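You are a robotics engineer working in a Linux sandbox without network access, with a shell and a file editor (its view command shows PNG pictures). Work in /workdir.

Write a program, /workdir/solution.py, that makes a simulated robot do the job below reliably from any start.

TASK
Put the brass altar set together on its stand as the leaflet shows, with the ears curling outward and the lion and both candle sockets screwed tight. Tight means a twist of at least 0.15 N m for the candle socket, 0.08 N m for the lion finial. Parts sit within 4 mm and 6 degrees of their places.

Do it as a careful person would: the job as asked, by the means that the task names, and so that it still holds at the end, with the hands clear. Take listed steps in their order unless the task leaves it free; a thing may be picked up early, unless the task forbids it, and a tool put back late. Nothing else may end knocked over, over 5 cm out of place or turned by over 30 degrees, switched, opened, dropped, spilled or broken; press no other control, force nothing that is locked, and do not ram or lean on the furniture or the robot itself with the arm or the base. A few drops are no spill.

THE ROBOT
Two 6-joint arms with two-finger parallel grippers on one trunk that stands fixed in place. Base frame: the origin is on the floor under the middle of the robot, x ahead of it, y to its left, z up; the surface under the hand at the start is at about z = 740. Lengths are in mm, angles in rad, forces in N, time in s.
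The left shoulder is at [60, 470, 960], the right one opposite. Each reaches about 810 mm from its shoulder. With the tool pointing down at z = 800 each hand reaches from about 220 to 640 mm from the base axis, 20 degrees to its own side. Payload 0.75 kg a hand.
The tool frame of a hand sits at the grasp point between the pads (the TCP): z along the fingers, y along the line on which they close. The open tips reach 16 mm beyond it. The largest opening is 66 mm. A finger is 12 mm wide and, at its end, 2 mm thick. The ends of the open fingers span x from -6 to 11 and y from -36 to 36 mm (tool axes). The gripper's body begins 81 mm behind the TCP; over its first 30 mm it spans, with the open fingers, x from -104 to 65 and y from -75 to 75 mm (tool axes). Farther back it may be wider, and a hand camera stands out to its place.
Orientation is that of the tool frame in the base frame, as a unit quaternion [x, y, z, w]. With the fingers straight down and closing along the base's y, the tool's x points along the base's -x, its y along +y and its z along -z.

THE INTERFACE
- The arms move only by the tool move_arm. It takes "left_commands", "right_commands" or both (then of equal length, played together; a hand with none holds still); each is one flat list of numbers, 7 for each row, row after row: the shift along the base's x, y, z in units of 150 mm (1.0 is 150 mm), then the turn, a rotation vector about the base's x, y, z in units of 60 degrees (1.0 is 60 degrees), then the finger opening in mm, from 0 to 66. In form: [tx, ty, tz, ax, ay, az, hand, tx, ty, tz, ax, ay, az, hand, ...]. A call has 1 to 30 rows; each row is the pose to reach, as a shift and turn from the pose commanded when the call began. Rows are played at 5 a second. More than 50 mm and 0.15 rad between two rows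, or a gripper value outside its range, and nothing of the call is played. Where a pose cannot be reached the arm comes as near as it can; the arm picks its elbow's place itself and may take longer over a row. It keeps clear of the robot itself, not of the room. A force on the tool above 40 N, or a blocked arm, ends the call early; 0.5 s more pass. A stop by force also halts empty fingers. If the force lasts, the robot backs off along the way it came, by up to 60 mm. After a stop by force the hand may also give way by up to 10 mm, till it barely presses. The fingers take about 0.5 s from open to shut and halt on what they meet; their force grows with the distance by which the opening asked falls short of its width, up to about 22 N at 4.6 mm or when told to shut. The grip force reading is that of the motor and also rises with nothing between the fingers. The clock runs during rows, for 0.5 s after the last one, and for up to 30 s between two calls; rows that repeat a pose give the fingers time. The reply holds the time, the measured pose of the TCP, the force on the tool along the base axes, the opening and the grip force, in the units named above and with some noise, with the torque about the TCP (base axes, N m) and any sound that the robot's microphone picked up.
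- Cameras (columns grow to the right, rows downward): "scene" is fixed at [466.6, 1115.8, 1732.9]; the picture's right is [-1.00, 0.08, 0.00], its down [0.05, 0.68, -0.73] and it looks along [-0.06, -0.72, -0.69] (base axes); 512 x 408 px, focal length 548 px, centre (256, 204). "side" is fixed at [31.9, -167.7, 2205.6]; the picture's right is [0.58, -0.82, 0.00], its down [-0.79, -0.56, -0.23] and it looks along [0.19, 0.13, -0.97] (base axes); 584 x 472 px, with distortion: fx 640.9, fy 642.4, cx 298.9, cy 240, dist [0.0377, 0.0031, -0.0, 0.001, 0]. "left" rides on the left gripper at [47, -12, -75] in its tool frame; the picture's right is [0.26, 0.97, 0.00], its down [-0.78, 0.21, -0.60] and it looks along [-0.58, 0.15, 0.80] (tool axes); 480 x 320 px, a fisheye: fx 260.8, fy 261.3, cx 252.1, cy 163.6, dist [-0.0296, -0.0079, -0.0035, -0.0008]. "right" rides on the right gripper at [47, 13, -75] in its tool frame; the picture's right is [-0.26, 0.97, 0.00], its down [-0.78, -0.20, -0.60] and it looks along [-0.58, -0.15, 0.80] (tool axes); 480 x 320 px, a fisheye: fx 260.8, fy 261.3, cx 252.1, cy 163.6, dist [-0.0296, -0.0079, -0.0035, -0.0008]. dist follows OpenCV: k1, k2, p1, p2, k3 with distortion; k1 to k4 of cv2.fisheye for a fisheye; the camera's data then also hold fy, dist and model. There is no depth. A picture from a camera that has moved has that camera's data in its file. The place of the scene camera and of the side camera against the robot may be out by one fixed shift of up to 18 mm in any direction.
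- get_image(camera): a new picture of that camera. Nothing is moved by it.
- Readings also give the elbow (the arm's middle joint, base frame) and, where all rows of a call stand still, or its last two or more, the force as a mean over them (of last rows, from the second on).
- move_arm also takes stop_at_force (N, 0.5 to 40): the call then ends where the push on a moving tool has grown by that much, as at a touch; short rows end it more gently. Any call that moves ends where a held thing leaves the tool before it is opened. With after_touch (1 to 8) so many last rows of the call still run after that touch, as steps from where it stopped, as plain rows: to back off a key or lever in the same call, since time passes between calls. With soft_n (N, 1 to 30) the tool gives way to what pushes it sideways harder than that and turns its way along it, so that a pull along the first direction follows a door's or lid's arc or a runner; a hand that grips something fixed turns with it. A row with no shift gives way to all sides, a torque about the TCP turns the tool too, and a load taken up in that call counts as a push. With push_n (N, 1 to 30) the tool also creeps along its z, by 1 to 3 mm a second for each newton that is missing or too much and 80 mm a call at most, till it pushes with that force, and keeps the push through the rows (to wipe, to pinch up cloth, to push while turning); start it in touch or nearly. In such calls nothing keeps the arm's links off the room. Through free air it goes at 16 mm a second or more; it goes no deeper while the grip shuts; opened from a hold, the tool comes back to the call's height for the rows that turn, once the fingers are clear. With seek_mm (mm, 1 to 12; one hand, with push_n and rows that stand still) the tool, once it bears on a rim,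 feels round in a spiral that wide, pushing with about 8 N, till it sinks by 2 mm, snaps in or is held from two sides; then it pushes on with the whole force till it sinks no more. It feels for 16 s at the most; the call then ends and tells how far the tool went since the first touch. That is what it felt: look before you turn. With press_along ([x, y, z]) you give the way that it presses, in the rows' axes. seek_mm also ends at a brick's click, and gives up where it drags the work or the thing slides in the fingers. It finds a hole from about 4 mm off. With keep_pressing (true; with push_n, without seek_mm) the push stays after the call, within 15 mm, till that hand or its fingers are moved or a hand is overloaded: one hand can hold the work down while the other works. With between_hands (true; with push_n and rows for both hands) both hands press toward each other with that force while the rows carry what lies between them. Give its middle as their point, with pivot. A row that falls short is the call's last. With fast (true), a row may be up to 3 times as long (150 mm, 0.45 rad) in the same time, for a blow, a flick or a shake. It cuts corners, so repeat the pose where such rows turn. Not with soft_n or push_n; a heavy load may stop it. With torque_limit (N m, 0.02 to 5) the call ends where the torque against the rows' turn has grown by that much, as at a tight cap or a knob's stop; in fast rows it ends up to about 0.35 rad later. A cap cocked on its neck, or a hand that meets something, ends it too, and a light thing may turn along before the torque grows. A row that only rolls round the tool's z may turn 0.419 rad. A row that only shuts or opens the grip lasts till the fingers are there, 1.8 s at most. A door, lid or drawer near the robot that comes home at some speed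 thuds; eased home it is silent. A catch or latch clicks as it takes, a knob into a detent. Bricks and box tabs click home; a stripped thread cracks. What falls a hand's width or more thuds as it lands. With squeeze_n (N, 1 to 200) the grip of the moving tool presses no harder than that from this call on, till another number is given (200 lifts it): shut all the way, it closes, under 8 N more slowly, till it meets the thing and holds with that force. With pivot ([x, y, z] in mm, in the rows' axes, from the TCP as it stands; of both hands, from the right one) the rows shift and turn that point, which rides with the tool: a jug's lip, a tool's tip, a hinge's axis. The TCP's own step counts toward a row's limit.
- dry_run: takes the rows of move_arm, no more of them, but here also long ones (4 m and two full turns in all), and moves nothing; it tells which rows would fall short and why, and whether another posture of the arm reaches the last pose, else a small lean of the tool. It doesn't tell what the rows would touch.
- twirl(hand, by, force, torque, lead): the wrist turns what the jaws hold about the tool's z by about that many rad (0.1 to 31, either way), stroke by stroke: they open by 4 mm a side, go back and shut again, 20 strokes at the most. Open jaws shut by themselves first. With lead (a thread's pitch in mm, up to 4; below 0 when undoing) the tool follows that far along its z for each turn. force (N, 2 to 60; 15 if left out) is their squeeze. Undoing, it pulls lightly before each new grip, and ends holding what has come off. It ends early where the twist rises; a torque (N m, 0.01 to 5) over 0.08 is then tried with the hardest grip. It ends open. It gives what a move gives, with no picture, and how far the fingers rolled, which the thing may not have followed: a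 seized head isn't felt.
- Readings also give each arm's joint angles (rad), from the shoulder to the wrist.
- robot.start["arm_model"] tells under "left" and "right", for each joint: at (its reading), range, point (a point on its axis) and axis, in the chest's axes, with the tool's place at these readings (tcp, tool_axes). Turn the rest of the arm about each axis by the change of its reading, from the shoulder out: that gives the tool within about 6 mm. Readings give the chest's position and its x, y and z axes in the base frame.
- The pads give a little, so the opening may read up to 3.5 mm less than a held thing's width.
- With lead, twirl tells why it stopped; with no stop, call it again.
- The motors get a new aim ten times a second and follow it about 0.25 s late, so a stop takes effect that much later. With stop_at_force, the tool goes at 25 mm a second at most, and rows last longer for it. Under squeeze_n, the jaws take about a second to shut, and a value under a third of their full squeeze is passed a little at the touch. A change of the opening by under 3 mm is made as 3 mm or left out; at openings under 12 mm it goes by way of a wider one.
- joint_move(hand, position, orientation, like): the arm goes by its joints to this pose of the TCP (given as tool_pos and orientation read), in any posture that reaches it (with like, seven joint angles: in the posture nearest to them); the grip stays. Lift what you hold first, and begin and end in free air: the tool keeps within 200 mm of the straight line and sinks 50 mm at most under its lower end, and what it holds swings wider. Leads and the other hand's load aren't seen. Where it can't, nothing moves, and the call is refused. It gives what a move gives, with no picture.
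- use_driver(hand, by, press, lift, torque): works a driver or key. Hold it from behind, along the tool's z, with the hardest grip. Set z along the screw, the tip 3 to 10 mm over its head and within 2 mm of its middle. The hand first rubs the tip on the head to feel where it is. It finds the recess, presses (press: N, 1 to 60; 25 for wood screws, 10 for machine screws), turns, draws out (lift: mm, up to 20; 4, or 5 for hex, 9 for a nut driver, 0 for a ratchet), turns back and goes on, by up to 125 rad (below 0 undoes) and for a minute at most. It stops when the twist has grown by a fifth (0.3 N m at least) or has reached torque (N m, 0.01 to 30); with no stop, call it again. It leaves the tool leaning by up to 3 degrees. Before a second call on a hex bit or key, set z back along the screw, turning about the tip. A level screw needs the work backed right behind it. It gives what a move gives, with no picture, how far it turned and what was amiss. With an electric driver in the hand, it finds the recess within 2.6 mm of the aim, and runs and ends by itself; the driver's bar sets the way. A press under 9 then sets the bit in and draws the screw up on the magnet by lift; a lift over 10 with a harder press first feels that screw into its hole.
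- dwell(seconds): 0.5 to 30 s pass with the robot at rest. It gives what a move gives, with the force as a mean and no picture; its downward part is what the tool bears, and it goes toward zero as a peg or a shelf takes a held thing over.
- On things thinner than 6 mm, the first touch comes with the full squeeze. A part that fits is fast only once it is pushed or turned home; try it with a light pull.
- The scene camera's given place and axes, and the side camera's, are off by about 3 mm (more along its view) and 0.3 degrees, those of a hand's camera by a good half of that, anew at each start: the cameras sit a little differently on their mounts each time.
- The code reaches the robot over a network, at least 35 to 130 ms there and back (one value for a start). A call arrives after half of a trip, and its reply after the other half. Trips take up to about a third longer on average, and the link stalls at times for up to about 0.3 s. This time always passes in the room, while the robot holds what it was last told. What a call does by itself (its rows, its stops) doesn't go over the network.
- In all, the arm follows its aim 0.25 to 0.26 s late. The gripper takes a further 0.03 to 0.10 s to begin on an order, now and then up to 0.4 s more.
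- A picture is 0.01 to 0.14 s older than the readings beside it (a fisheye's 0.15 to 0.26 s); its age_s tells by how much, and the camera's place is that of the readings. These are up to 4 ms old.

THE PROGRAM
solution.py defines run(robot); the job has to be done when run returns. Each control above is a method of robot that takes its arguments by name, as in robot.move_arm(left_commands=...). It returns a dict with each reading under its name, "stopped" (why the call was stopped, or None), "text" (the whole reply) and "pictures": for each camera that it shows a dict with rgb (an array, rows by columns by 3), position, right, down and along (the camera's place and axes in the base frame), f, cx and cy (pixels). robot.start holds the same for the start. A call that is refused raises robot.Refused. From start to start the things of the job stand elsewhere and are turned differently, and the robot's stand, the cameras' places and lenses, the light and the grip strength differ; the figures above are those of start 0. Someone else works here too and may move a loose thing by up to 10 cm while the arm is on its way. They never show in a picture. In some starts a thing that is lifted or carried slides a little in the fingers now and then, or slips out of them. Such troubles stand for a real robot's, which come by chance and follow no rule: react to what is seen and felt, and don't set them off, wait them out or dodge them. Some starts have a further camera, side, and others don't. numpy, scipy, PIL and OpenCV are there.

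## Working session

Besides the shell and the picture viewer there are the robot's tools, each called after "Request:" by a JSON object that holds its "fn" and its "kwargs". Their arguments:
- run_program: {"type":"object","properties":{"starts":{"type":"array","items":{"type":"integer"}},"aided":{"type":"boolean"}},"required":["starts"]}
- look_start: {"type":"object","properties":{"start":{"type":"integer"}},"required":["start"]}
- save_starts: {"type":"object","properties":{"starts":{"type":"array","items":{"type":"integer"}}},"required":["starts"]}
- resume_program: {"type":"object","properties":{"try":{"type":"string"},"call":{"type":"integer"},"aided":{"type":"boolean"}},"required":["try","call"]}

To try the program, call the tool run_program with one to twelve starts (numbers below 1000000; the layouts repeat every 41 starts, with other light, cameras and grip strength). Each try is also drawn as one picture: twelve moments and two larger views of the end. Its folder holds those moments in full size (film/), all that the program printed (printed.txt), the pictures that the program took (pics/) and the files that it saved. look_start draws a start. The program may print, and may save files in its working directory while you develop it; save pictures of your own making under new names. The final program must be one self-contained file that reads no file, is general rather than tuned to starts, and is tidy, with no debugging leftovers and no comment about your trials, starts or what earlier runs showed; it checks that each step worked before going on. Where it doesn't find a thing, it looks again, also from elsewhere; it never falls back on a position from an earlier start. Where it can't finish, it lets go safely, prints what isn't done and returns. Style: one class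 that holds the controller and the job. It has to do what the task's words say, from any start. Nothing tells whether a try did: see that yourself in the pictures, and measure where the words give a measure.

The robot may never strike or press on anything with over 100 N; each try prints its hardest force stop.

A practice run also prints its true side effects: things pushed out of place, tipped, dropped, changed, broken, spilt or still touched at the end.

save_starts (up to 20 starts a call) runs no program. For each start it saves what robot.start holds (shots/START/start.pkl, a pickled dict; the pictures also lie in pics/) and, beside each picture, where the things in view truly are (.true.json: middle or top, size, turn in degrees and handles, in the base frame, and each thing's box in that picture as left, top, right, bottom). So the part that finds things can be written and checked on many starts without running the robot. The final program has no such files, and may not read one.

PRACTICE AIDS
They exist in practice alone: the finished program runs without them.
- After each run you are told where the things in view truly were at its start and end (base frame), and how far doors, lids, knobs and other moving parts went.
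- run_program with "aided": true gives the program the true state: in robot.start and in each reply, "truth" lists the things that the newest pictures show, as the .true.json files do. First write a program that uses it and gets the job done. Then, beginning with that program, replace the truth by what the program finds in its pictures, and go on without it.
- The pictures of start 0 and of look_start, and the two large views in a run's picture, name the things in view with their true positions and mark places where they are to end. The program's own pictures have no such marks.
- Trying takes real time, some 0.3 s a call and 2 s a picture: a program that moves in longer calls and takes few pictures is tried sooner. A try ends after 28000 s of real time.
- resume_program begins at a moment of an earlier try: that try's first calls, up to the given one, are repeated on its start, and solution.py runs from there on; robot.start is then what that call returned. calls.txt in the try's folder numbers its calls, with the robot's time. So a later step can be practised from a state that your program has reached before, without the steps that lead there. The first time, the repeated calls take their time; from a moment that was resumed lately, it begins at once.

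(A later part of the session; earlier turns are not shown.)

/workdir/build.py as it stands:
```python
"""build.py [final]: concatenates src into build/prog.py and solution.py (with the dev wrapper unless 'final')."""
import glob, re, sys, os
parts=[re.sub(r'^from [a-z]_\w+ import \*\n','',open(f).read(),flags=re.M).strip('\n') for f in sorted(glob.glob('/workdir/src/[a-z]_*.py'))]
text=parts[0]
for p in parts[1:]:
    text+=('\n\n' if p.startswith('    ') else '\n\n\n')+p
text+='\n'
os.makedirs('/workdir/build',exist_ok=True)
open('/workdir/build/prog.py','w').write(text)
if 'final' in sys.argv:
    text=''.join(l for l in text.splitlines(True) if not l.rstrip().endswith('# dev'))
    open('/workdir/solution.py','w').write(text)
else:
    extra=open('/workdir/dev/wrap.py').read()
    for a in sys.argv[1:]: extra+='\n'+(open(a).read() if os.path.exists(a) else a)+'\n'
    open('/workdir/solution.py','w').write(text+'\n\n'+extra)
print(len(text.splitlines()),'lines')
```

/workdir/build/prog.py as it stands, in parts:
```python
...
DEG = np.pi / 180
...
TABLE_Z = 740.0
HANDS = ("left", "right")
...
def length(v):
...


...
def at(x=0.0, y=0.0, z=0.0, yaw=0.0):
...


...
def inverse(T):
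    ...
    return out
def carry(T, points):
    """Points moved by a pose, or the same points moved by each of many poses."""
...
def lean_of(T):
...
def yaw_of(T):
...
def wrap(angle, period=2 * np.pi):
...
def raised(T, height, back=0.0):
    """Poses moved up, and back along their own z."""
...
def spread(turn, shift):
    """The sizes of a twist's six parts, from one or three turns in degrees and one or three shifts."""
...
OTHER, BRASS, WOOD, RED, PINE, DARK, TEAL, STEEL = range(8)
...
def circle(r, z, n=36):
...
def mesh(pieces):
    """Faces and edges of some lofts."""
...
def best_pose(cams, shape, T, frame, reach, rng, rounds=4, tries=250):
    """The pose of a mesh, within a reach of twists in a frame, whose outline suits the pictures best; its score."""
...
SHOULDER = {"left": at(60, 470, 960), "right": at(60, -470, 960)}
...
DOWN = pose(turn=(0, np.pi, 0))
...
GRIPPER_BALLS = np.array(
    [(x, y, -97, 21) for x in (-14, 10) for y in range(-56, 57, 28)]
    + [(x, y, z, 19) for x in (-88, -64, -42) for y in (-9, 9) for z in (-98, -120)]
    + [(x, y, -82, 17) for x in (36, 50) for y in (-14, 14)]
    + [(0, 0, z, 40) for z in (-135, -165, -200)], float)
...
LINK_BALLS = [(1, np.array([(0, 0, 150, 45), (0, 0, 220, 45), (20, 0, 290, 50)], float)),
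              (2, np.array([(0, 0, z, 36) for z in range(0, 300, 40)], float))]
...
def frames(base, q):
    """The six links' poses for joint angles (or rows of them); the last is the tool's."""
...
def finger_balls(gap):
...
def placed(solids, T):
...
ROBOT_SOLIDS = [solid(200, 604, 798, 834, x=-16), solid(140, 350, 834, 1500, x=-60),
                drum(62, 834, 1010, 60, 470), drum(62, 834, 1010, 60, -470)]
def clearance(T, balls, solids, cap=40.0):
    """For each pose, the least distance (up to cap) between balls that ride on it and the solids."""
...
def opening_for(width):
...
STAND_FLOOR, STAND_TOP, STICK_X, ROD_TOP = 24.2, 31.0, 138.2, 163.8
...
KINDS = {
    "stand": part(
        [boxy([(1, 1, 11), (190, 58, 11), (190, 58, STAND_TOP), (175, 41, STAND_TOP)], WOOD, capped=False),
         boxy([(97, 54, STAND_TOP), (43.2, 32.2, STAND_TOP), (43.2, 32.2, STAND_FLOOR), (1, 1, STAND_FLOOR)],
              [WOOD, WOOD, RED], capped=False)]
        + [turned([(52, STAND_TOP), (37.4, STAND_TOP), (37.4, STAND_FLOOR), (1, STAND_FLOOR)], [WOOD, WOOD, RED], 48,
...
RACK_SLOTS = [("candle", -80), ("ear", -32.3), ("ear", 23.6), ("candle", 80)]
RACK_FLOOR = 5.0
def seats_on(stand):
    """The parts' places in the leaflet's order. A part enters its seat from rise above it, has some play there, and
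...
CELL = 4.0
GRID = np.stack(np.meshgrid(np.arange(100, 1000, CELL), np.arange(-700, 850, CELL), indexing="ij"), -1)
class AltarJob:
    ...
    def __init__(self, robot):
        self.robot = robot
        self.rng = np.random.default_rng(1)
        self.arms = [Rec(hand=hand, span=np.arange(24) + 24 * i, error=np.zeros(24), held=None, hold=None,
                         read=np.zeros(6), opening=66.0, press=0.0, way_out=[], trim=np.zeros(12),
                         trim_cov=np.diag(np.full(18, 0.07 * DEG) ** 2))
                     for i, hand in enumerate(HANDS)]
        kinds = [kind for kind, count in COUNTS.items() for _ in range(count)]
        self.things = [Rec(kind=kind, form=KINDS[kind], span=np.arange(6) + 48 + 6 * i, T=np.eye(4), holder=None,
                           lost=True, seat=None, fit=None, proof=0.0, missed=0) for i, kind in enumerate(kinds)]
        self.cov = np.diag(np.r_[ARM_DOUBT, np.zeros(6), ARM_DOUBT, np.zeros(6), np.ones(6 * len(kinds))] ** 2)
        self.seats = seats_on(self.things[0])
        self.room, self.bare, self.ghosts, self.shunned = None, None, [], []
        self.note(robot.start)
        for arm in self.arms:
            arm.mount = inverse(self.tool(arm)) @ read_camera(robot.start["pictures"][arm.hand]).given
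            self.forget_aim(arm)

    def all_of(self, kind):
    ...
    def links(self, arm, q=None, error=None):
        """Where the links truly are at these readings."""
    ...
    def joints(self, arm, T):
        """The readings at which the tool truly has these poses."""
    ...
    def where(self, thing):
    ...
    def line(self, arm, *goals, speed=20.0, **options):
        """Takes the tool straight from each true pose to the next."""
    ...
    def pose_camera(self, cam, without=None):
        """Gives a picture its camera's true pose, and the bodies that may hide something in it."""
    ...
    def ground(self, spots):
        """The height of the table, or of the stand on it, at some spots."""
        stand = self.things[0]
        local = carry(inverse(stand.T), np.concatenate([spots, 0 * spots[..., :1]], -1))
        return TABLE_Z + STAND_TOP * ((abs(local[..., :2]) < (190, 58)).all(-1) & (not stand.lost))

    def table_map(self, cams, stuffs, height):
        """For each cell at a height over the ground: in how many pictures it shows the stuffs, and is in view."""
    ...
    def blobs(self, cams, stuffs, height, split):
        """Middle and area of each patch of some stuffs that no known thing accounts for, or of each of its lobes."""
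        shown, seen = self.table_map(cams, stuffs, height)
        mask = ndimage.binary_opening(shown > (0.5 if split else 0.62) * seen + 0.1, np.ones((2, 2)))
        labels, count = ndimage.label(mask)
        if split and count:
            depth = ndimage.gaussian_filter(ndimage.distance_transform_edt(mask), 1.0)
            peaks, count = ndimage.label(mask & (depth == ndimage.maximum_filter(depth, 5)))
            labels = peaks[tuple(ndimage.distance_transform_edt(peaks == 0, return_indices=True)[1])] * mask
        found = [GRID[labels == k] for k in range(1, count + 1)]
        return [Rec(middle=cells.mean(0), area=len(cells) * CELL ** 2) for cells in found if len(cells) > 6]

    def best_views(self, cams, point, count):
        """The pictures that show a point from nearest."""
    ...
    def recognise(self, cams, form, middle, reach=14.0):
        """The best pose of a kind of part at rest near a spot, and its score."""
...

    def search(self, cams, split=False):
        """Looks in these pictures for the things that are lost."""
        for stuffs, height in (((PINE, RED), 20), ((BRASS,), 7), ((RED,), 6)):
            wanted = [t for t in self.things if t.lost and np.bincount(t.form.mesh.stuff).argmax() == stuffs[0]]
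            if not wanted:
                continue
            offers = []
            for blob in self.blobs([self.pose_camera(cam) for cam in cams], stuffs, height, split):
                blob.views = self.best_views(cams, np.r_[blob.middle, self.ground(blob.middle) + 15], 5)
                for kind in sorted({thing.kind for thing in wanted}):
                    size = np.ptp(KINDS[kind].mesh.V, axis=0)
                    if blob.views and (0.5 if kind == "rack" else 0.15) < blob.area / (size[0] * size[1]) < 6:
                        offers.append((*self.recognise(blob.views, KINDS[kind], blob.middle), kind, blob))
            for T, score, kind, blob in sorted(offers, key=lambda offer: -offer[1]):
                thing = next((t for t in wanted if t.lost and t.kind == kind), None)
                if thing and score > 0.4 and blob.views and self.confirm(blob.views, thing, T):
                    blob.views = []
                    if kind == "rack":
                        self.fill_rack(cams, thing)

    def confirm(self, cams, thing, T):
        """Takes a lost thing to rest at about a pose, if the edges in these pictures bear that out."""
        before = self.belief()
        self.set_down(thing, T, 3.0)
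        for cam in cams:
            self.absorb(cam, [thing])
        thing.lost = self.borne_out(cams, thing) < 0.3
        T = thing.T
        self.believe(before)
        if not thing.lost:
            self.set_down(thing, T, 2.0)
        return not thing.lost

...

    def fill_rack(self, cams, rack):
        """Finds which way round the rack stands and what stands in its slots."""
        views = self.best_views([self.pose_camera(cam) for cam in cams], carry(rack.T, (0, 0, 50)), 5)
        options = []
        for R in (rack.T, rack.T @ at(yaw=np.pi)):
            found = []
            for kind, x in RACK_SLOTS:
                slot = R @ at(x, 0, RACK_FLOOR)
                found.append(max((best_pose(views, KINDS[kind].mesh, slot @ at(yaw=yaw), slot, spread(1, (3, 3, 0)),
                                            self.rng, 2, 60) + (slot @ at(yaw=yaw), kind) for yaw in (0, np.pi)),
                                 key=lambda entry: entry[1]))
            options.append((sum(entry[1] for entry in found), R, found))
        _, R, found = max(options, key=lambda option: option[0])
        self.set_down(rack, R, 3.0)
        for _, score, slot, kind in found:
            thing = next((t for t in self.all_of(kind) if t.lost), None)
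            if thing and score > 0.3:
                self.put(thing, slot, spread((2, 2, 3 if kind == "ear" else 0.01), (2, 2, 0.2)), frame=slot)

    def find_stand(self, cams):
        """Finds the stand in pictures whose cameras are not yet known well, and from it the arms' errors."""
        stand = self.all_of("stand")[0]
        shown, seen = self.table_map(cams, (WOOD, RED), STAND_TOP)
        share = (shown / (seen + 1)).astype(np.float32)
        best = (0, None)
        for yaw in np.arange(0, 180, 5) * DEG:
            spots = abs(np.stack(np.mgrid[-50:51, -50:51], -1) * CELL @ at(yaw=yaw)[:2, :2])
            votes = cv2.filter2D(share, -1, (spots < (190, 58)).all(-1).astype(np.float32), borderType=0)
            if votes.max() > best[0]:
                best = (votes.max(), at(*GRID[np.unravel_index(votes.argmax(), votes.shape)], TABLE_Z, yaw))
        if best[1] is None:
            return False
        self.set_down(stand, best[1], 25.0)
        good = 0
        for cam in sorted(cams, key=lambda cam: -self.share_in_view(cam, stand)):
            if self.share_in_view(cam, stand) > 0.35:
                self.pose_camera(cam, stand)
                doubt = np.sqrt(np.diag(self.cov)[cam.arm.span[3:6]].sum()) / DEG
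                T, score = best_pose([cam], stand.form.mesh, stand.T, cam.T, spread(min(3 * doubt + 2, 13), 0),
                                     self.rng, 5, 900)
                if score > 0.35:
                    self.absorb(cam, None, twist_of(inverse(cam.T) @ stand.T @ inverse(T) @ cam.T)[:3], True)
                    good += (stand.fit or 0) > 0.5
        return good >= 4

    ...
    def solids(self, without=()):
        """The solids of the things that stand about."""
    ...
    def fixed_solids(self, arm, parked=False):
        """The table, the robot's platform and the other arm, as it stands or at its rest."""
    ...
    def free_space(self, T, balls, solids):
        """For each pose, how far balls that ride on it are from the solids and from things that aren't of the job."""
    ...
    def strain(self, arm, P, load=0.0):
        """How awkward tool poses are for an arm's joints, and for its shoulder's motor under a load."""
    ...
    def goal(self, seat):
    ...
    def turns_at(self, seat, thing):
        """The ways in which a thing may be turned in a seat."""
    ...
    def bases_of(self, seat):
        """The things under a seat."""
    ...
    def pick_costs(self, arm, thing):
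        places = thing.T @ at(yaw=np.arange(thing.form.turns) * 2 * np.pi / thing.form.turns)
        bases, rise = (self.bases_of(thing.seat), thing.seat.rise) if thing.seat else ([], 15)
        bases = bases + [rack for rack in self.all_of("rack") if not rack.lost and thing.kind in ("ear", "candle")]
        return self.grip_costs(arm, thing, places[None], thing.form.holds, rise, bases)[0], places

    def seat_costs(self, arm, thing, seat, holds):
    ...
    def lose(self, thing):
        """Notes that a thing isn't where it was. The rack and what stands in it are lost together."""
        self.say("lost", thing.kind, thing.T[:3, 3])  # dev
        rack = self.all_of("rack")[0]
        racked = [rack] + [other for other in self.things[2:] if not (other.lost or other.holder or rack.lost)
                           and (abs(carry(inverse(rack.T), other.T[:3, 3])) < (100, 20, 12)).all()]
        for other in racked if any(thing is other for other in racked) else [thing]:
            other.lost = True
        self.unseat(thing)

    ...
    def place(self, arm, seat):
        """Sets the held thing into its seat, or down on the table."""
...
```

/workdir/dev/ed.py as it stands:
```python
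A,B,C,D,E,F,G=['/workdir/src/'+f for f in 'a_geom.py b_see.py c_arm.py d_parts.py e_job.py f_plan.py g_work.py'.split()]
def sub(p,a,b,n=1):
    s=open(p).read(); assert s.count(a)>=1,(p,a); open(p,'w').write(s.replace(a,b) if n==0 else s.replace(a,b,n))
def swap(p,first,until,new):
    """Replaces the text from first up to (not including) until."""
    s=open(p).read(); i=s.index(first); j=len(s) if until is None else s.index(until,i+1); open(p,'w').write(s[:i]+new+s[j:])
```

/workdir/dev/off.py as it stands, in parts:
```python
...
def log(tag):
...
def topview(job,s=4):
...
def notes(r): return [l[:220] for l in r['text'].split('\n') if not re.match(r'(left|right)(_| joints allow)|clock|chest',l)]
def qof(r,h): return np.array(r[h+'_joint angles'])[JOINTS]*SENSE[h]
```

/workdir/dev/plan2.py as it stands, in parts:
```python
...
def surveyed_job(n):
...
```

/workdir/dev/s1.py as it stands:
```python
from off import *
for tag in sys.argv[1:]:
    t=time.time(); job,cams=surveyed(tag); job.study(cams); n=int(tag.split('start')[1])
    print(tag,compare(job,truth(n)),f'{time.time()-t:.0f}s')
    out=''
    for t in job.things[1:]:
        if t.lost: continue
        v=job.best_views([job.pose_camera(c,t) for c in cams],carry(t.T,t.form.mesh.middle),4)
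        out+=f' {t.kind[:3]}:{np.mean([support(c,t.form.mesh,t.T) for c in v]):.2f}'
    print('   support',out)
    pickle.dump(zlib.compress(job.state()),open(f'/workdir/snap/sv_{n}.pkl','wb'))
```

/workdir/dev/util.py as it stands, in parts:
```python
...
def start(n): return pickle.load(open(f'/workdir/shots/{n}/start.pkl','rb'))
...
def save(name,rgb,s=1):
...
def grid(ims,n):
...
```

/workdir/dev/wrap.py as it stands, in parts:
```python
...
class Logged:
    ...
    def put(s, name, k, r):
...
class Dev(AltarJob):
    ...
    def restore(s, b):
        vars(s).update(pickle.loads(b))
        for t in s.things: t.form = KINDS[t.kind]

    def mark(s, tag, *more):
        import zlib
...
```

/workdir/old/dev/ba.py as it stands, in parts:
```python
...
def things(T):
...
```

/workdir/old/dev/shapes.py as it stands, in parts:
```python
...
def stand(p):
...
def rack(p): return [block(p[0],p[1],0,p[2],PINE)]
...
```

View /workdir/v/a.png

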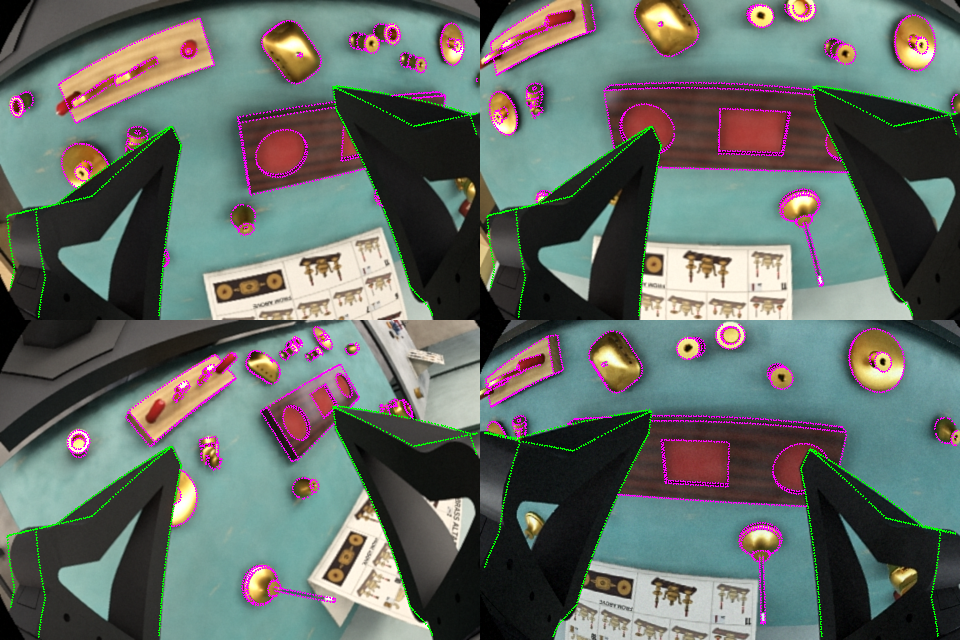

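```bash
cd /workdir/dev && export OMP_NUM_THREADS=1 && cat > /tmp/e.py <<'E'
from ed import *
sub(E,'''        return [Rec(middle=cells.mean(0), area=len(cells) * CELL ** 2) for cells in found if len(cells) > 6]
''','''        return [Rec(cells=cells, middle=cells.mean(0)) for cells in found if len(cells) > 6]
''')
sub(E,'''"""Middle and area of each patch of some stuffs that no known thing accounts for, or of each of its lobes."""''','''"""The patches of some stuffs that no known thing accounts for, or their lobes."""''')
swap(E,'    def search(self, cams, split=False):','    def confirm(','''    def search(self, cams, split=False):
        """Looks in these pictures for the things that are lost. A tall thing that is seen from one side only
        stands at the near end of its patch."""
        for stuffs, height in (((PINE, RED), 20), ((BRASS,), 7), ((RED,), 6)):
            wanted = [t for t in self.things if t.lost and np.bincount(t.form.mesh.stuff).argmax() == stuffs[0]]
            offers = []
            for blob in self.blobs([self.pose_camera(cam) for cam in cams], stuffs, height, split) if wanted else []:
                blob.views = self.best_views(cams, np.r_[blob.middle, self.ground(blob.middle) + 15], 5)
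                for kind in sorted({thing.kind for thing in wanted}) if blob.views else []:
                    size = np.prod(np.ptp(KINDS[kind].mesh.V[:, :2], axis=0)) / CELL ** 2
                    nearest = np.argsort(sum(length(blob.cells - cam.T[:2, 3]) for cam in blob.views))
                    spots = [blob.middle, blob.cells[nearest[:int(0.7 * size)]].mean(0)]
                    if (0.5 if kind == "rack" else 0.15) < len(blob.cells) / size < 6:
                        offers += [(*self.recognise(blob.views, KINDS[kind], spot), kind, blob)
                                   for spot in spots[:1 + (length(spots[0] - spots[1]) > 12)]]
            for T, score, kind, blob in sorted(offers, key=lambda offer: -offer[1]):
                thing = next((t for t in wanted if t.lost and t.kind == kind), None)
                if thing and score > 0.4 and blob.views and self.confirm(blob.views, thing, T):
                    blob.views = []
            if PINE in stuffs and not self.rack.lost and any(t.lost for t in self.all_of("ear") + self.all_of("candle")):
                self.fill_rack(cams)

''')
swap(E,'    def fill_rack(self, cams, rack):','    def find_stand(','''    def fill_rack(self, cams):
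        """Finds which way round the rack stands and what stands in its slots."""
        views = self.best_views([self.pose_camera(cam) for cam in cams], carry(self.rack.T, (0, 0, 50)), 5)
        options = []
        for R in (self.rack.T, self.rack.T @ at(yaw=np.pi)):
            found = []
            for kind, x in RACK_SLOTS:
                slot = R @ at(x, 0, RACK_FLOOR)
                if any(not t.lost and length(self.where(t)[:3, 3] - slot[:3, 3]) < 5 for t in self.all_of(kind)):
                    found.append((slot, 1.0, slot, None))
                    continue
                found.append(max((best_pose(views, KINDS[kind].mesh, slot @ at(yaw=yaw), slot, spread(1, (3, 3, 0)),
                                            self.rng, 2, 60) + (slot @ at(yaw=yaw), kind) for yaw in (0, np.pi)),
                                 key=lambda entry: entry[1]))
            options.append((sum(entry[1] for entry in found), found))
        for _, score, slot, kind in max(options, key=lambda option: option[0])[1]:
            thing = next((t for t in self.all_of(kind) if t.lost), None)
            if thing and score > 0.2:
                self.put(thing, slot, spread((2, 2, 3 if kind == "ear" else 0.01), (2, 2, 0.2)), frame=slot)

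''')
sub(E,'''        self.seats = seats_on(self.things[0])
''','''        self.stand, self.rack = self.things[:2]
        self.seats = seats_on(self.stand)
''')
sub(E,'''        stand = self.things[0]
        local = carry(inverse(stand.T), np.concatenate([spots, 0 * spots[..., :1]], -1))
        return TABLE_Z + STAND_TOP * ((abs(local[..., :2]) < (190, 58)).all(-1) & (not stand.lost))''','''        local = carry(inverse(self.stand.T), np.concatenate([spots, 0 * spots[..., :1]], -1))
        return TABLE_Z + STAND_TOP * ((abs(local[..., :2]) < (190, 58)).all(-1) & (not self.stand.lost))''')
sub(E,'''        stand = self.all_of("stand")[0]
        shown, seen = self.table_map(cams, (WOOD, RED), STAND_TOP)''','''        stand, (shown, seen) = self.stand, self.table_map(cams, (WOOD, RED), STAND_TOP)''')
sub(G,'''        rack = self.all_of("rack")[0]
        racked''','''        rack = self.rack
        racked''')
sub(F,'''[rack for rack in self.all_of("rack") if not rack.lost and thing.kind in ("ear", "candle")]''','''[self.rack] * (not self.rack.lost and thing.kind in ("ear", "candle"))''')
sub('/workdir/dev/wrap.py','''        for t in s.things: t.form = KINDS[t.kind]
''','''        for t in s.things: t.form = KINDS[t.kind]
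        s.stand, s.rack = s.things[:2]
''')
E
python /tmp/e.py; cd .. && python build.py && cd dev && (python s1.py 023_start{5,8,9,10,11,13} > /tmp/a.txt 2>&1 & python s1.py 023_start{14,15,16,18,20,21} > /tmp/b.txt 2>&1; wait; cat /tmp/a.txt /tmp/b.txt | grep -v support)
```

```text
1997 lines
023_start5 shift [-2.3 -0.5] dyaw -0.13  bur:0.8 ear:0.7 ear:2.1 lid:1.0 foo:1.0 foo:0.9 bal:1.1 bal:1.6 cat:1.0 cat:1.2 sle:1.2 sle:0.2 soc:232.8 soc:0.8 can:1.3 can:1.4 24s
023_start8 shift [ 3.  -0.5] dyaw 0.14  burner:LOST ear:0.6 ear:0.3 lid:0.7 foo:0.8 foo:1.1 bal:1.2 bal:0.1 cat:1.4 cat:0.6 sle:0.4 sle:1.0 soc:0.6 soc:237.0 can:0.2 can:0.2 25s
023_start9 shift [-1.4  3.6] dyaw 0.70  bur:1.4 ear:0.6 ear:1.2 lid:1.4 foo:1.9 foo:2.5 bal:1.2 bal:2.4 cat:2.4 cat:1.4 sle:1.1 sle:1.6 soc:0.8 soc:202.5 can:1.1 can:1.5 24s
023_start10 shift [0.1 5. ] dyaw 0.90  bur:4.2 ear:2.2 ear:2.7 lid:3.1 foo:2.3 foo:1.8 bal:2.8 bal:4.1 cat:4.1 cat:5.0 sle:3.6 sle:1.0 soc:188.0 soc:1.8 can:2.1 can:3.4 24s
023_start11 shift [-1.7 -0.3] dyaw -0.42  bur:0.1 ear:1.4 ear:1.2 lid:0.8 foo:1.0 foo:0.7 bal:0.8 bal:0.3 cat:0.2 cat:1.2 sle:0.5 sle:0.8 soc:0.9 soc:214.6 can:0.6 can:0.5 23s
023_start13 shift [-1.7 -3.1] dyaw -0.87  bur:1.3 ear:2.9 ear:2.9 lid:1.7 foo:0.7 foo:3.5 bal:2.3 bal:2.8 cat:1.3 cat:1.8 sle:1.7 sle:1.9 soc:1.5 soc:66.2 can:1.9 can:3.4 24s
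023_start14 shift [-2.7  0.8] dyaw -0.15  bur:2.2 ear:1.1 ear:1.5 lid:0.6 foo:0.5 foo:1.2 bal:1.1 bal:1.4 cat:0.6 cat:1.1 sle:1.0 sle:0.7 soc:400.9 soc:0.2 can:1.1 can:1.3 25s
023_start15 shift [-4.8  1.2] dyaw -0.02  burner:LOST ear:0.9 ear:1.0 lid:0.4 foo:1.1 foo:0.6 bal:0.4 bal:0.7 cat:0.4 cat:0.8 sle:0.3 sle:0.4 soc:0.4 soc:221.4 can:0.5 can:0.5 25s
023_start16 shift [-5.5  2.1] dyaw 0.02  bur:0.6 ear:0.4 ear:0.6 lid:1.0 foo:1.0 foo:0.6 bal:0.8 bal:1.2 cat:1.5 cat:0.8 sle:0.6 sle:0.9 soc:335.0 soc:0.6 can:1.2 can:0.7 25s
023_start18 shift [-5.2 -8.6] dyaw -0.88  bur:3.4 ear:3.4 ear:3.7 lid:3.9 foo:1.7 foo:3.1 bal:4.0 bal:3.2 cat:2.9 cat:2.8 sle:2.0 sle:4.5 soc:1.6 soc:177.3 can:2.5 can:3.3 24s
023_start20 shift [-2.9 -5. ] dyaw -0.75  bur:3.2 ear:5.2 ear:5.6 lid:2.5 foo:5.2 foo:4.7 bal:2.7 bal:7.9 cat:3.5 cat:6.2 sle:6.1 sle:1.9 soc:221.2 soc:2.2 can:4.4 can:6.8 23s
023_start21 shift [-4.5  2.4] dyaw -0.24  bur:1.7 ear:0.7 ear:1.0 lid:0.6 foo:0.8 foo:1.5 bal:1.1 bal:1.0 cat:1.1 cat:1.8 sle:1.1 sle:0.4 soc:541.1 soc:0.9 can:1.0 candle:LOST 25sTraceback (most recent call last):
  File "/tmp/e.py", line 1, in <module>
    from ed import *
ModuleNotFoundError: No module named 'ed'
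```

```bash
cd /workdir/dev && export OMP_NUM_THREADS=1 && python - < /tmp/e.py && cd .. && python build.py && cd dev && (python s1.py 023_start{8,15} > /tmp/a.txt 2>&1 & python s1.py 023_start{21,20} > /tmp/b.txt 2>&1; wait; cat /tmp/a.txt /tmp/b.txt)
cat > top.py <<'E'
from plan2 import *
ims=[]
for n in map(int,sys.argv[1:]):
    job=surveyed_job(n); s=3; im=topview(job,s); H,W=im.shape[:2]
    def px(p): uv=((np.array(p[:2])-GRID[0,0])/8+.5)[::-1]*s; return int(W-uv[0]),int(H-uv[1])
    for h in HANDS:
        for r in (500,600,700): cv2.circle(im,px(SHOULDER[h][:2,3]),int(r/8*s),(200,200,200),1)
    for t in job.things[2:]: cv2.putText(im,t.kind[:3],px(t.T[:2,3]+(12,0)),0,.4,(255,255,255),1)
    cv2.putText(im,str(n),(5,18),0,.6,(255,255,0),2)
    ims.append(im[30:,40:-20])
save('a.png',grid(ims,2))
E
python top.py 1 6 12 17
```

```text
1999 lines
023_start8 shift [ 3.  -0.4] dyaw 0.15  bur:1.5 ear:0.6 ear:0.3 lid:0.8 foo:0.8 foo:1.1 bal:1.3 bal:0.1 cat:1.4 cat:0.6 sle:1.1 sle:0.4 soc:0.7 soc:237.0 can:0.2 can:0.2 27s
   support  rac:1.07 bur:0.42 ear:0.84 ear:0.85 lid:0.90 lio:0.53 foo:0.61 foo:0.63 bal:1.11 bal:1.08 cat:0.97 cat:0.99 sle:0.77 sle:0.80 soc:0.85 soc:0.82 can:1.04 can:0.99
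023_start15 shift [-5.   1.2] dyaw -0.01  bur:1.2 ear:0.8 ear:0.9 lid:0.5 foo:1.2 foo:0.7 bal:0.5 bal:0.8 cat:0.3 cat:0.8 sle:0.2 sle:0.4 soc:221.4 soc:0.4 can:0.6 can:0.4 26s
   support  rac:1.02 bur:0.60 ear:0.75 ear:0.76 lid:0.89 lio:0.51 foo:0.65 foo:0.64 bal:1.11 bal:1.09 cat:0.76 cat:0.91 sle:0.84 sle:0.52 soc:0.83 soc:0.81 can:1.03 can:0.81
023_start21 shift [-4.5  2.4] dyaw -0.24  bur:1.7 ear:0.7 ear:1.0 lid:0.6 foo:0.8 foo:1.5 bal:1.0 bal:1.0 cat:1.1 cat:1.7 sle:1.1 sle:0.4 soc:541.1 soc:0.9 can:0.9 can:0.7 27s
   support  rac:1.02 bur:0.53 ear:0.76 ear:0.70 lid:1.13 lio:0.58 foo:0.67 foo:0.65 bal:1.13 bal:1.02 cat:0.90 cat:1.02 sle:0.88 sle:0.77 soc:0.80 soc:0.78 can:0.90 can:0.80
023_start20 shift [-3.  -5.1] dyaw -0.76  bur:3.2 ear:5.3 ear:5.6 lid:2.6 foo:5.2 foo:4.8 bal:2.7 bal:7.9 cat:3.5 cat:6.2 sle:6.1 sle:2.0 soc:221.3 soc:2.2 can:4.4 can:6.9 27s
   support  rac:0.92 bur:0.56 ear:0.65 ear:0.65 lid:0.95 lio:0.40 foo:0.66 foo:0.63 bal:1.09 bal:0.86 cat:1.02 cat:0.89 sle:0.81 sle:0.86 soc:0.71 soc:0.77 can:1.06 can:0.82
```

View /workdir/v/a.png

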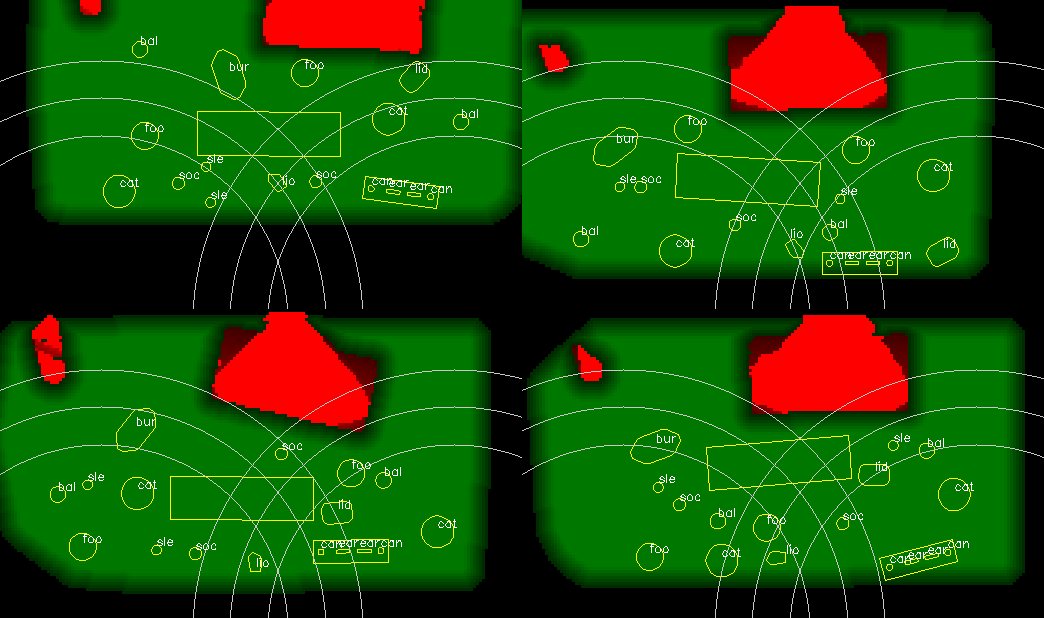

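```bash
cd /workdir/dev && export OMP_NUM_THREADS=1 && cat > why.py <<'E'
from plan2 import *
def pitch(h): return int(round(lean_of(h.T@DOWN)/DEG*np.sign(-h.T[2,0]+1e-9)))
def upto(job,kind,k=0):
    """Puts everything before the k-th seat of a kind in place."""
    stop=[s for s in job.seats if s.kind==kind][k]
    for seat in job.seats:
        if seat is stop: break
        t=min((t for t in job.all_of(seat.kind) if not t.seat),key=lambda t:length(t.T[:3,3]-job.goal(seat)[:3,3]))
        t.T,t.seat,seat.thing,seat.done=job.goal(seat),seat,t,True
def detail(job,arm,thing,P,hold,bases,rise):
    out=[]
    for st in [(0,0),(rise+20,0),(35,35)]:
        T=raised(P,*st)[None]; q=job.joints(arm,T)[0]
        fixed,others=job.fixed_solids(arm,True),job.solids([thing,*bases]); below=[e for b in bases for e in placed(b.form.solids,b.T)]
        f=finger_balls(opening_for(hold.width)); links=job.links(arm,q[None])
        out.append(f'q{(q/DEG).round().astype(int)} s{job.strain(arm,T,thing.form.kg*(st==(0,0)))[0]:.1f} g{job.free_space(T,GRIPPER_BALLS,fixed+others+below)[0]:.0f} f{job.free_space(T,f,others+fixed[1:])[0]:.0f} b{clearance(T,f,below+fixed[:1])[0]:.0f} l{min(job.free_space(links[l],b,fixed+others+below)[0] for l,b in LINK_BALLS):.0f}')
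    return ' | '.join(out)
def why(job,thing,seat,n=3):
    print(thing.kind,thing.T[:3,3],'yaw',round(yaw_of(thing.T)/DEG),'seat',job.goal(seat)[:3,3])
    H=thing.form.holds
    for arm in job.arms:
        pc,places=job.pick_costs(arm,thing); sc=job.seat_costs(arm,thing,seat,H)
        print(' ',arm.hand,'pick',[(pitch(H[i]),H[i].width,round(pc[i].min(),1)) for i in np.argsort(pc.min(1))[:5] if pc[i].min()<99],'seat',[(pitch(H[i]),H[i].width,round(sc[i].min(),1)) for i in np.argsort(sc.min(1))[:5] if sc[i].min()<99])
        for name,c,pl,bases,rise in (('pick',pc,places,[job.rack]*(thing.kind in('ear','candle')),15),('seat',sc,job.goal(seat)@job.turns_at(seat,thing),job.bases_of(seat),seat.rise)):
            if c.min()>5:
                P=pl[None]@np.array([h.T for h in H])[:,None]; s=np.max([job.strain(arm,raised(P,*st)) for st in [(0,0),(rise+20,0),(35,35)]],0)
                fs=np.min([job.free_space(raised(P,*st),GRIPPER_BALLS,job.fixed_solids(arm,True)+job.solids([thing])) for st in [(0,0),(35,35)]],0)
                sc_=np.where(np.isfinite(s),s,1e3)+np.maximum(10-fs,0)
                for i in np.argsort(sc_.ravel())[:n]:
                    h,k=np.unravel_index(i,s.shape)
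                    if sc_[h,k]<1e3: print('     ',name,pitch(H[h]),H[h].width,detail(job,arm,thing,P[h,k],H[h],bases,rise))
if __name__=='__main__':
    job=surveyed_job(int(sys.argv[1])); kind=sys.argv[2]; k=int(sys.argv[3]) if len(sys.argv)>3 else 0
    upto(job,kind,k)
    for t in job.all_of(kind):
        if not t.seat:
            for seat in job.seats:
                if seat.kind==kind and not seat.done: why(job,t,seat,2)
E
python why.py 1 foot | cut -c1-260; python why.py 17 lion | cut -c1-260
```

```text
foot [557.94 355.03 740.06] yaw 0 seat [ 561.44 -114.16  764.07]
  left pick [(15, 6, np.float64(0.0)), (0, 6, np.float64(0.0)), (-15, 6, np.float64(0.1)), (30, 6, np.float64(0.1)), (-30, 6, np.float64(0.1))] seat []
      seat 75 6 q[ -55   67   43   95   25 -108] sinf g14 f9 b40 l16 | q[ -55   64   44   91   24 -103] s0.6 g26 f9 b40 l14 | q[ -57   54   61  103   27 -117] s0.6 g40 f25 b40 l6
      seat -75 6 q[-55  67  44  97  25  70] sinf g16 f11 b40 l16 | q[-55  64  45  92  24  75] s0.5 g22 f9 b40 l14 | q[-57  54  61 104  27  62] s0.5 g40 f25 b40 l6
  right pick [] seat [(30, 6, np.float64(0.0)), (15, 6, np.float64(0.2)), (45, 6, np.float64(0.2)), (-30, 6, np.float64(0.2)), (-45, 6, np.float64(0.3))]
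foot [557.94 355.03 740.06] yaw 0 seat [563.22 162.23 764.11]
  left pick [(15, 6, np.float64(0.0)), (0, 6, np.float64(0.0)), (-15, 6, np.float64(0.1)), (30, 6, np.float64(0.1)), (-30, 6, np.float64(0.1))] seat [(30, 6, np.float64(0.0)), (15, 6, np.float64(0.0)), (-30, 6, np.float64(0.2)), (-15, 6, np.float64(0.2)), (45,
  right pick [] seat []
foot [725.03 -71.76 740.11] yaw 0 seat [ 561.44 -114.16  764.07]
  left pick [] seat []
      seat 75 6 q[ -55   67   43   95   25 -108] sinf g14 f9 b40 l16 | q[ -55   64   44   91   24 -103] s0.6 g26 f9 b40 l14 | q[ -57   54   61  103   27 -117] s0.6 g40 f25 b40 l6
      seat -75 6 q[-55  67  44  97  25  70] sinf g16 f11 b40 l16 | q[-55  64  45  92  24  75] s0.5 g22 f9 b40 l14 | q[-57  54  61 104  27  62] s0.5 g40 f25 b40 l6
  right pick [] seat [(30, 6, np.float64(0.0)), (15, 6, np.float64(0.2)), (45, 6, np.float64(0.2)), (-30, 6, np.float64(0.2)), (-45, 6, np.float64(0.3))]
foot [725.03 -71.76 740.11] yaw 0 seat [563.22 162.23 764.11]
  left pick [] seat [(30, 6, np.float64(0.0)), (15, 6, np.float64(0.0)), (-30, 6, np.float64(0.2)), (-15, 6, np.float64(0.2)), (45, 6, np.float64(0.2))]
  right pick [] seat []
lion [256.49  39.27 754.46] yaw -179 seat [508.82  55.59 895.12]
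  left pick [] seat [(-30, 26, np.float64(0.3)), (-30, 26, np.float64(0.3)), (-30, 26, np.float64(0.3)), (-30, 26, np.float64(0.3)), (-45, 26, np.float64(0.3))]
      pick -110 27.6 q[-62  52  67  -9  79  35] s0.0 g24 f24 b1 l-8 | q[-62  48  67  -9  83  34] s0.0 g24 f35 b36 l-8 | q[-62  48  62  -9  89  34] s0.0 g22 f37 b40 l-7
      pick 110 27.6 q[ -62   51   69   -9   78 -145] s0.2 g14 f23 b1 l-7 | q[ -62   47   69   -9   82 -145] s0.2 g18 f37 b36 l-7 | q[ -61   47   63   -9   88 -146] s0.2 g24 f40 b40 l-6
  right pick [] seat [(-45, 26, np.float64(0.5)), (-45, 26, np.float64(0.5)), (-45, 26, np.float64(0.5)), (-45, 26, np.float64(0.5)), (-50, 27.6, np.float64(0.7))]
      pick 110 27.6 q[ 62  51  69  23  58 -38] s0.0 g14 f23 b1 l-6 | q[ 62  48  69  22  62 -36] s0.0 g18 f37 b36 l-6 | q[ 61  44  69  22  65 -36] s0.0 g24 f40 b40 l-3
      pick -110 27.6 q[ 62  51  71  23  57 141] s0.2 g24 f24 b1 l-6 | q[ 62  47  70  23  61 143] s0.2 g24 f35 b36 l-6 | q[ 60  43  70  22  64 143] s0.2 g22 f37 b40 l-2
```

```bash
cd /workdir/dev && export OMP_NUM_THREADS=1 && python why.py 6 candle 1| cut -c1-260; python why.py 12 candle 1 | cut -c1-260
```

```text
candle [ 218.65 -239.16  745.01] yaw -90 seat [449.15 277.56 933.06]
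  left pick [] seat [(0, 16, np.float64(0.0)), (15, 16, np.float64(0.0)), (30, 16, np.float64(0.0)), (-15, 16, np.float64(0.0)), (-30, 16, np.float64(0.1))]
      pick 45 16 q[-75  66  41 -20  31  32] s0.5 g3 f-10 b19 l-27 | q[-75  63  41 -19  34  30] s0.1 g14 f5 b40 l-28 | q[-74  53  55 -22  30  34] s0.0 g36 f18 b40 l-29
      pick -45 16 q[ -74   65   43  -21   29 -146] s0.5 g1 f-10 b21 l-27 | q[ -74   62   44  -19   32 -149] s0.3 g6 f4 b40 l-28 | q[ -74   53   57  -23   29 -145] s0.2 g19 f19 b40 l-29
  right pick [(-45, 16, np.float64(0.0)), (-30, 16, np.float64(0.0)), (-15, 16, np.float64(0.2)), (30, 16, np.float64(0.2)), (45, 16, np.float64(0.3))] seat []
candle [ 274.78 -274.66  744.95] yaw 91 seat [415.42 233.67 932.97]
  left pick [] seat [(15, 16, np.float64(0.0)), (0, 16, np.float64(0.0)), (30, 16, np.float64(0.0)), (-15, 16, np.float64(0.0)), (-30, 16, np.float64(0.1))]
  right pick [(-30, 16, np.float64(0.0)), (-15, 16, np.float64(0.0)), (-45, 16, np.float64(0.0)), (0, 16, np.float64(0.1)), (15, 16, np.float64(0.1))] seat []
      seat -90 16 q[  69   67   31 -105   25  -72] s2.5 g13 f40 b21 l-18 | q[ 69  65  28 -95  24 -83] s2.5 g40 f40 b40 l-19 | q[  71   53   52 -116   29  -59] s0.6 g40 f40 b40 l-26
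      seat 90 16 q[  69   67   30 -104   25  107] s2.3 g19 f40 b21 l-18 | q[ 69  65  27 -93  24  95] s2.8 g40 f40 b40 l-19 | q[  71   53   52 -115   29  120] s0.7 g40 f40 b40 l-26
```

```bash
cd /workdir/dev && export OMP_NUM_THREADS=1 && python - <<'E'
from off import *
r=start(17); ims=[]
for c in r['pictures']:
    if c in('scene','side'):
        p=r['pictures'][c]; im=np.array(p['rgb']); s=1.5; im=cv2.resize(im,None,fx=s,fy=s,interpolation=cv2.INTER_CUBIC)
        R=np.array([p['right'],p['down'],p['along']]); 
        def px(X): X=R@(np.array(X)-p['position']); return tuple(((X[:2]/X[2]*p['f']+(p['cx'],p['cy']))*s).astype(int).tolist())
        for z in (834,1000):
            P=[(80,350,z),(80,-350,z),(-200,-350,z),(-200,350,z)]
            for a,b in zip(P,P[1:]+P[:1]): cv2.line(im,px(a),px(b),(255,0,255),1)
        ims.append(im[:612,:768])
save('a.png',np.hstack(ims))
for tag in ['021_start0','021_start2','021_start3','021_start4','021_start6','021_start7']:
    calls,_=log(tag); rows=[]
    for n,(name,k,r) in calls.items():
        if 'left_joint angles' in r:
            for h in HANDS:
                q=qof(r,h); L=frames(SHOULDER[h],q); c=min(clearance(L[l],b,ROBOT_SOLIDS[1:2]) for l,b in LINK_BALLS)
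                rows.append((float(c),n,h,(q/DEG).round().astype(int).tolist(),r['stopped'],[x for x in notes(r) if 'reach' in x or 'itself' in x]))
    print(tag,sorted(rows)[0])
E
```

```text
021_start0 (-49.19618308580107, 75, 'right', [84, 56, 43, -39, 79, 86], None, [])
021_start2 (-66.89288235004042, 85, 'left', [-89, 27, 106, 78, 64, -90], None, [])
021_start3 (-79.21292325410315, 109, 'right', [92, 60, 39, -58, 72, 125], None, [])
021_start4 (-173.99073441479274, 591, 'left', [-110, 29, 77, 10, 82, -47], None, [])
021_start6 (-49.97068514701914, 172, 'left', [-81, 22, 103, 60, 71, -130], None, [])
021_start7 (-60.62773625059583, 173, 'left', [-87, 29, 109, 81, 71, -32], None, [])
```

View /workdir/v/a.png

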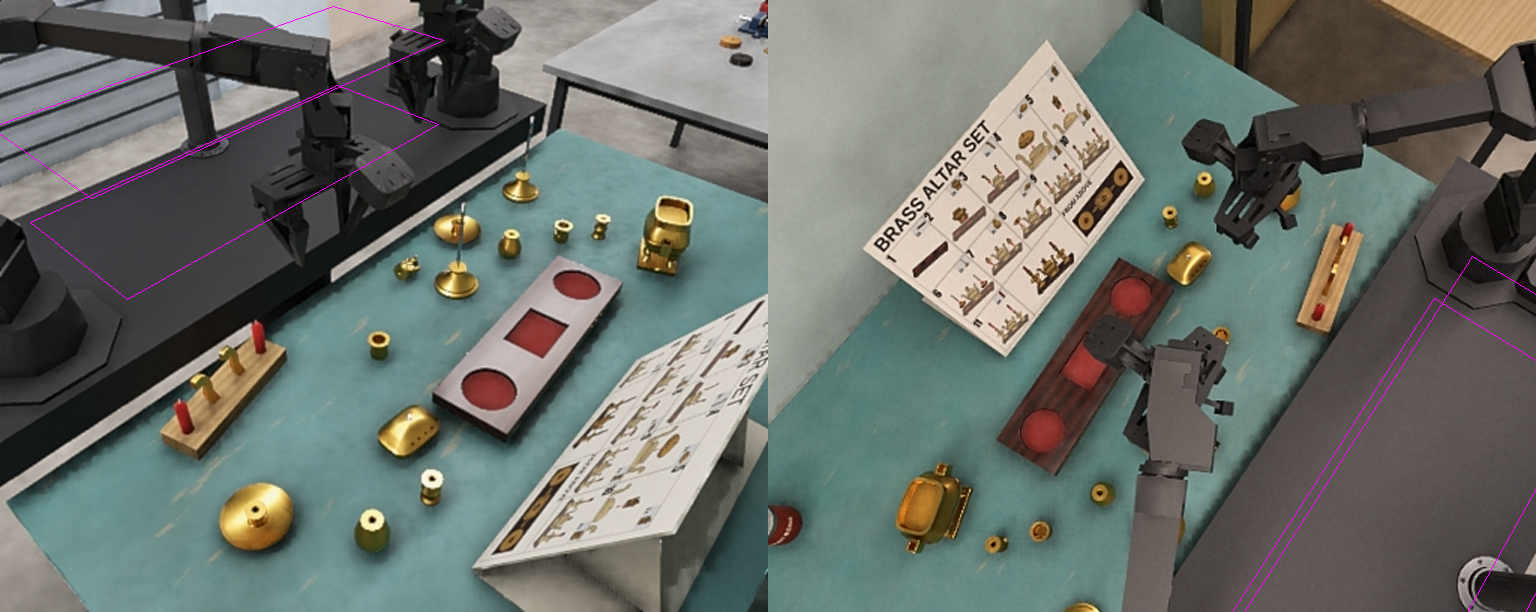

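```bash
cd /workdir/dev && export OMP_NUM_THREADS=1 && python - <<'E'
from off import *
r=start(17)
for c,uv in (('scene',(205/1.5,148/1.5)),('side',((1485-768)/1.5,587/1.5))):
    p=r['pictures'][c]; R=np.array([p['right'],p['down'],p['along']]); d=R.T@np.r_[(np.array(uv)-(p['cx'],p['cy']))/p['f'],1]; o=np.array(p['position']); print(c,o+d*(833-o[2])/d[2])
ims=[]
for n in (1,6,12,23,30,38):
    r=start(n); p=r['pictures']['scene']; im=np.array(p['rgb']); R=np.array([p['right'],p['down'],p['along']])
    def px(X): X=R@(np.array(X)-p['position']); return tuple(((X[:2]/X[2]*p['f']+(p['cx'],p['cy']))).astype(int).tolist())
    for z in (834,1100):
        P=[(-20,150,z),(-20,-150,z),(-200,-150,z),(-200,150,z)]
        for a,b in zip(P,P[1:]+P[:1]): cv2.line(im,px(a),px(b),(255,0,255),1)
    ims.append(cv2.resize(im,(400,320)))
save('a.png',grid(ims,3))
E
```

```text
scene [-191.26  -13.64  833.  ]
side [-204.2    -0.49  833.  ]
```

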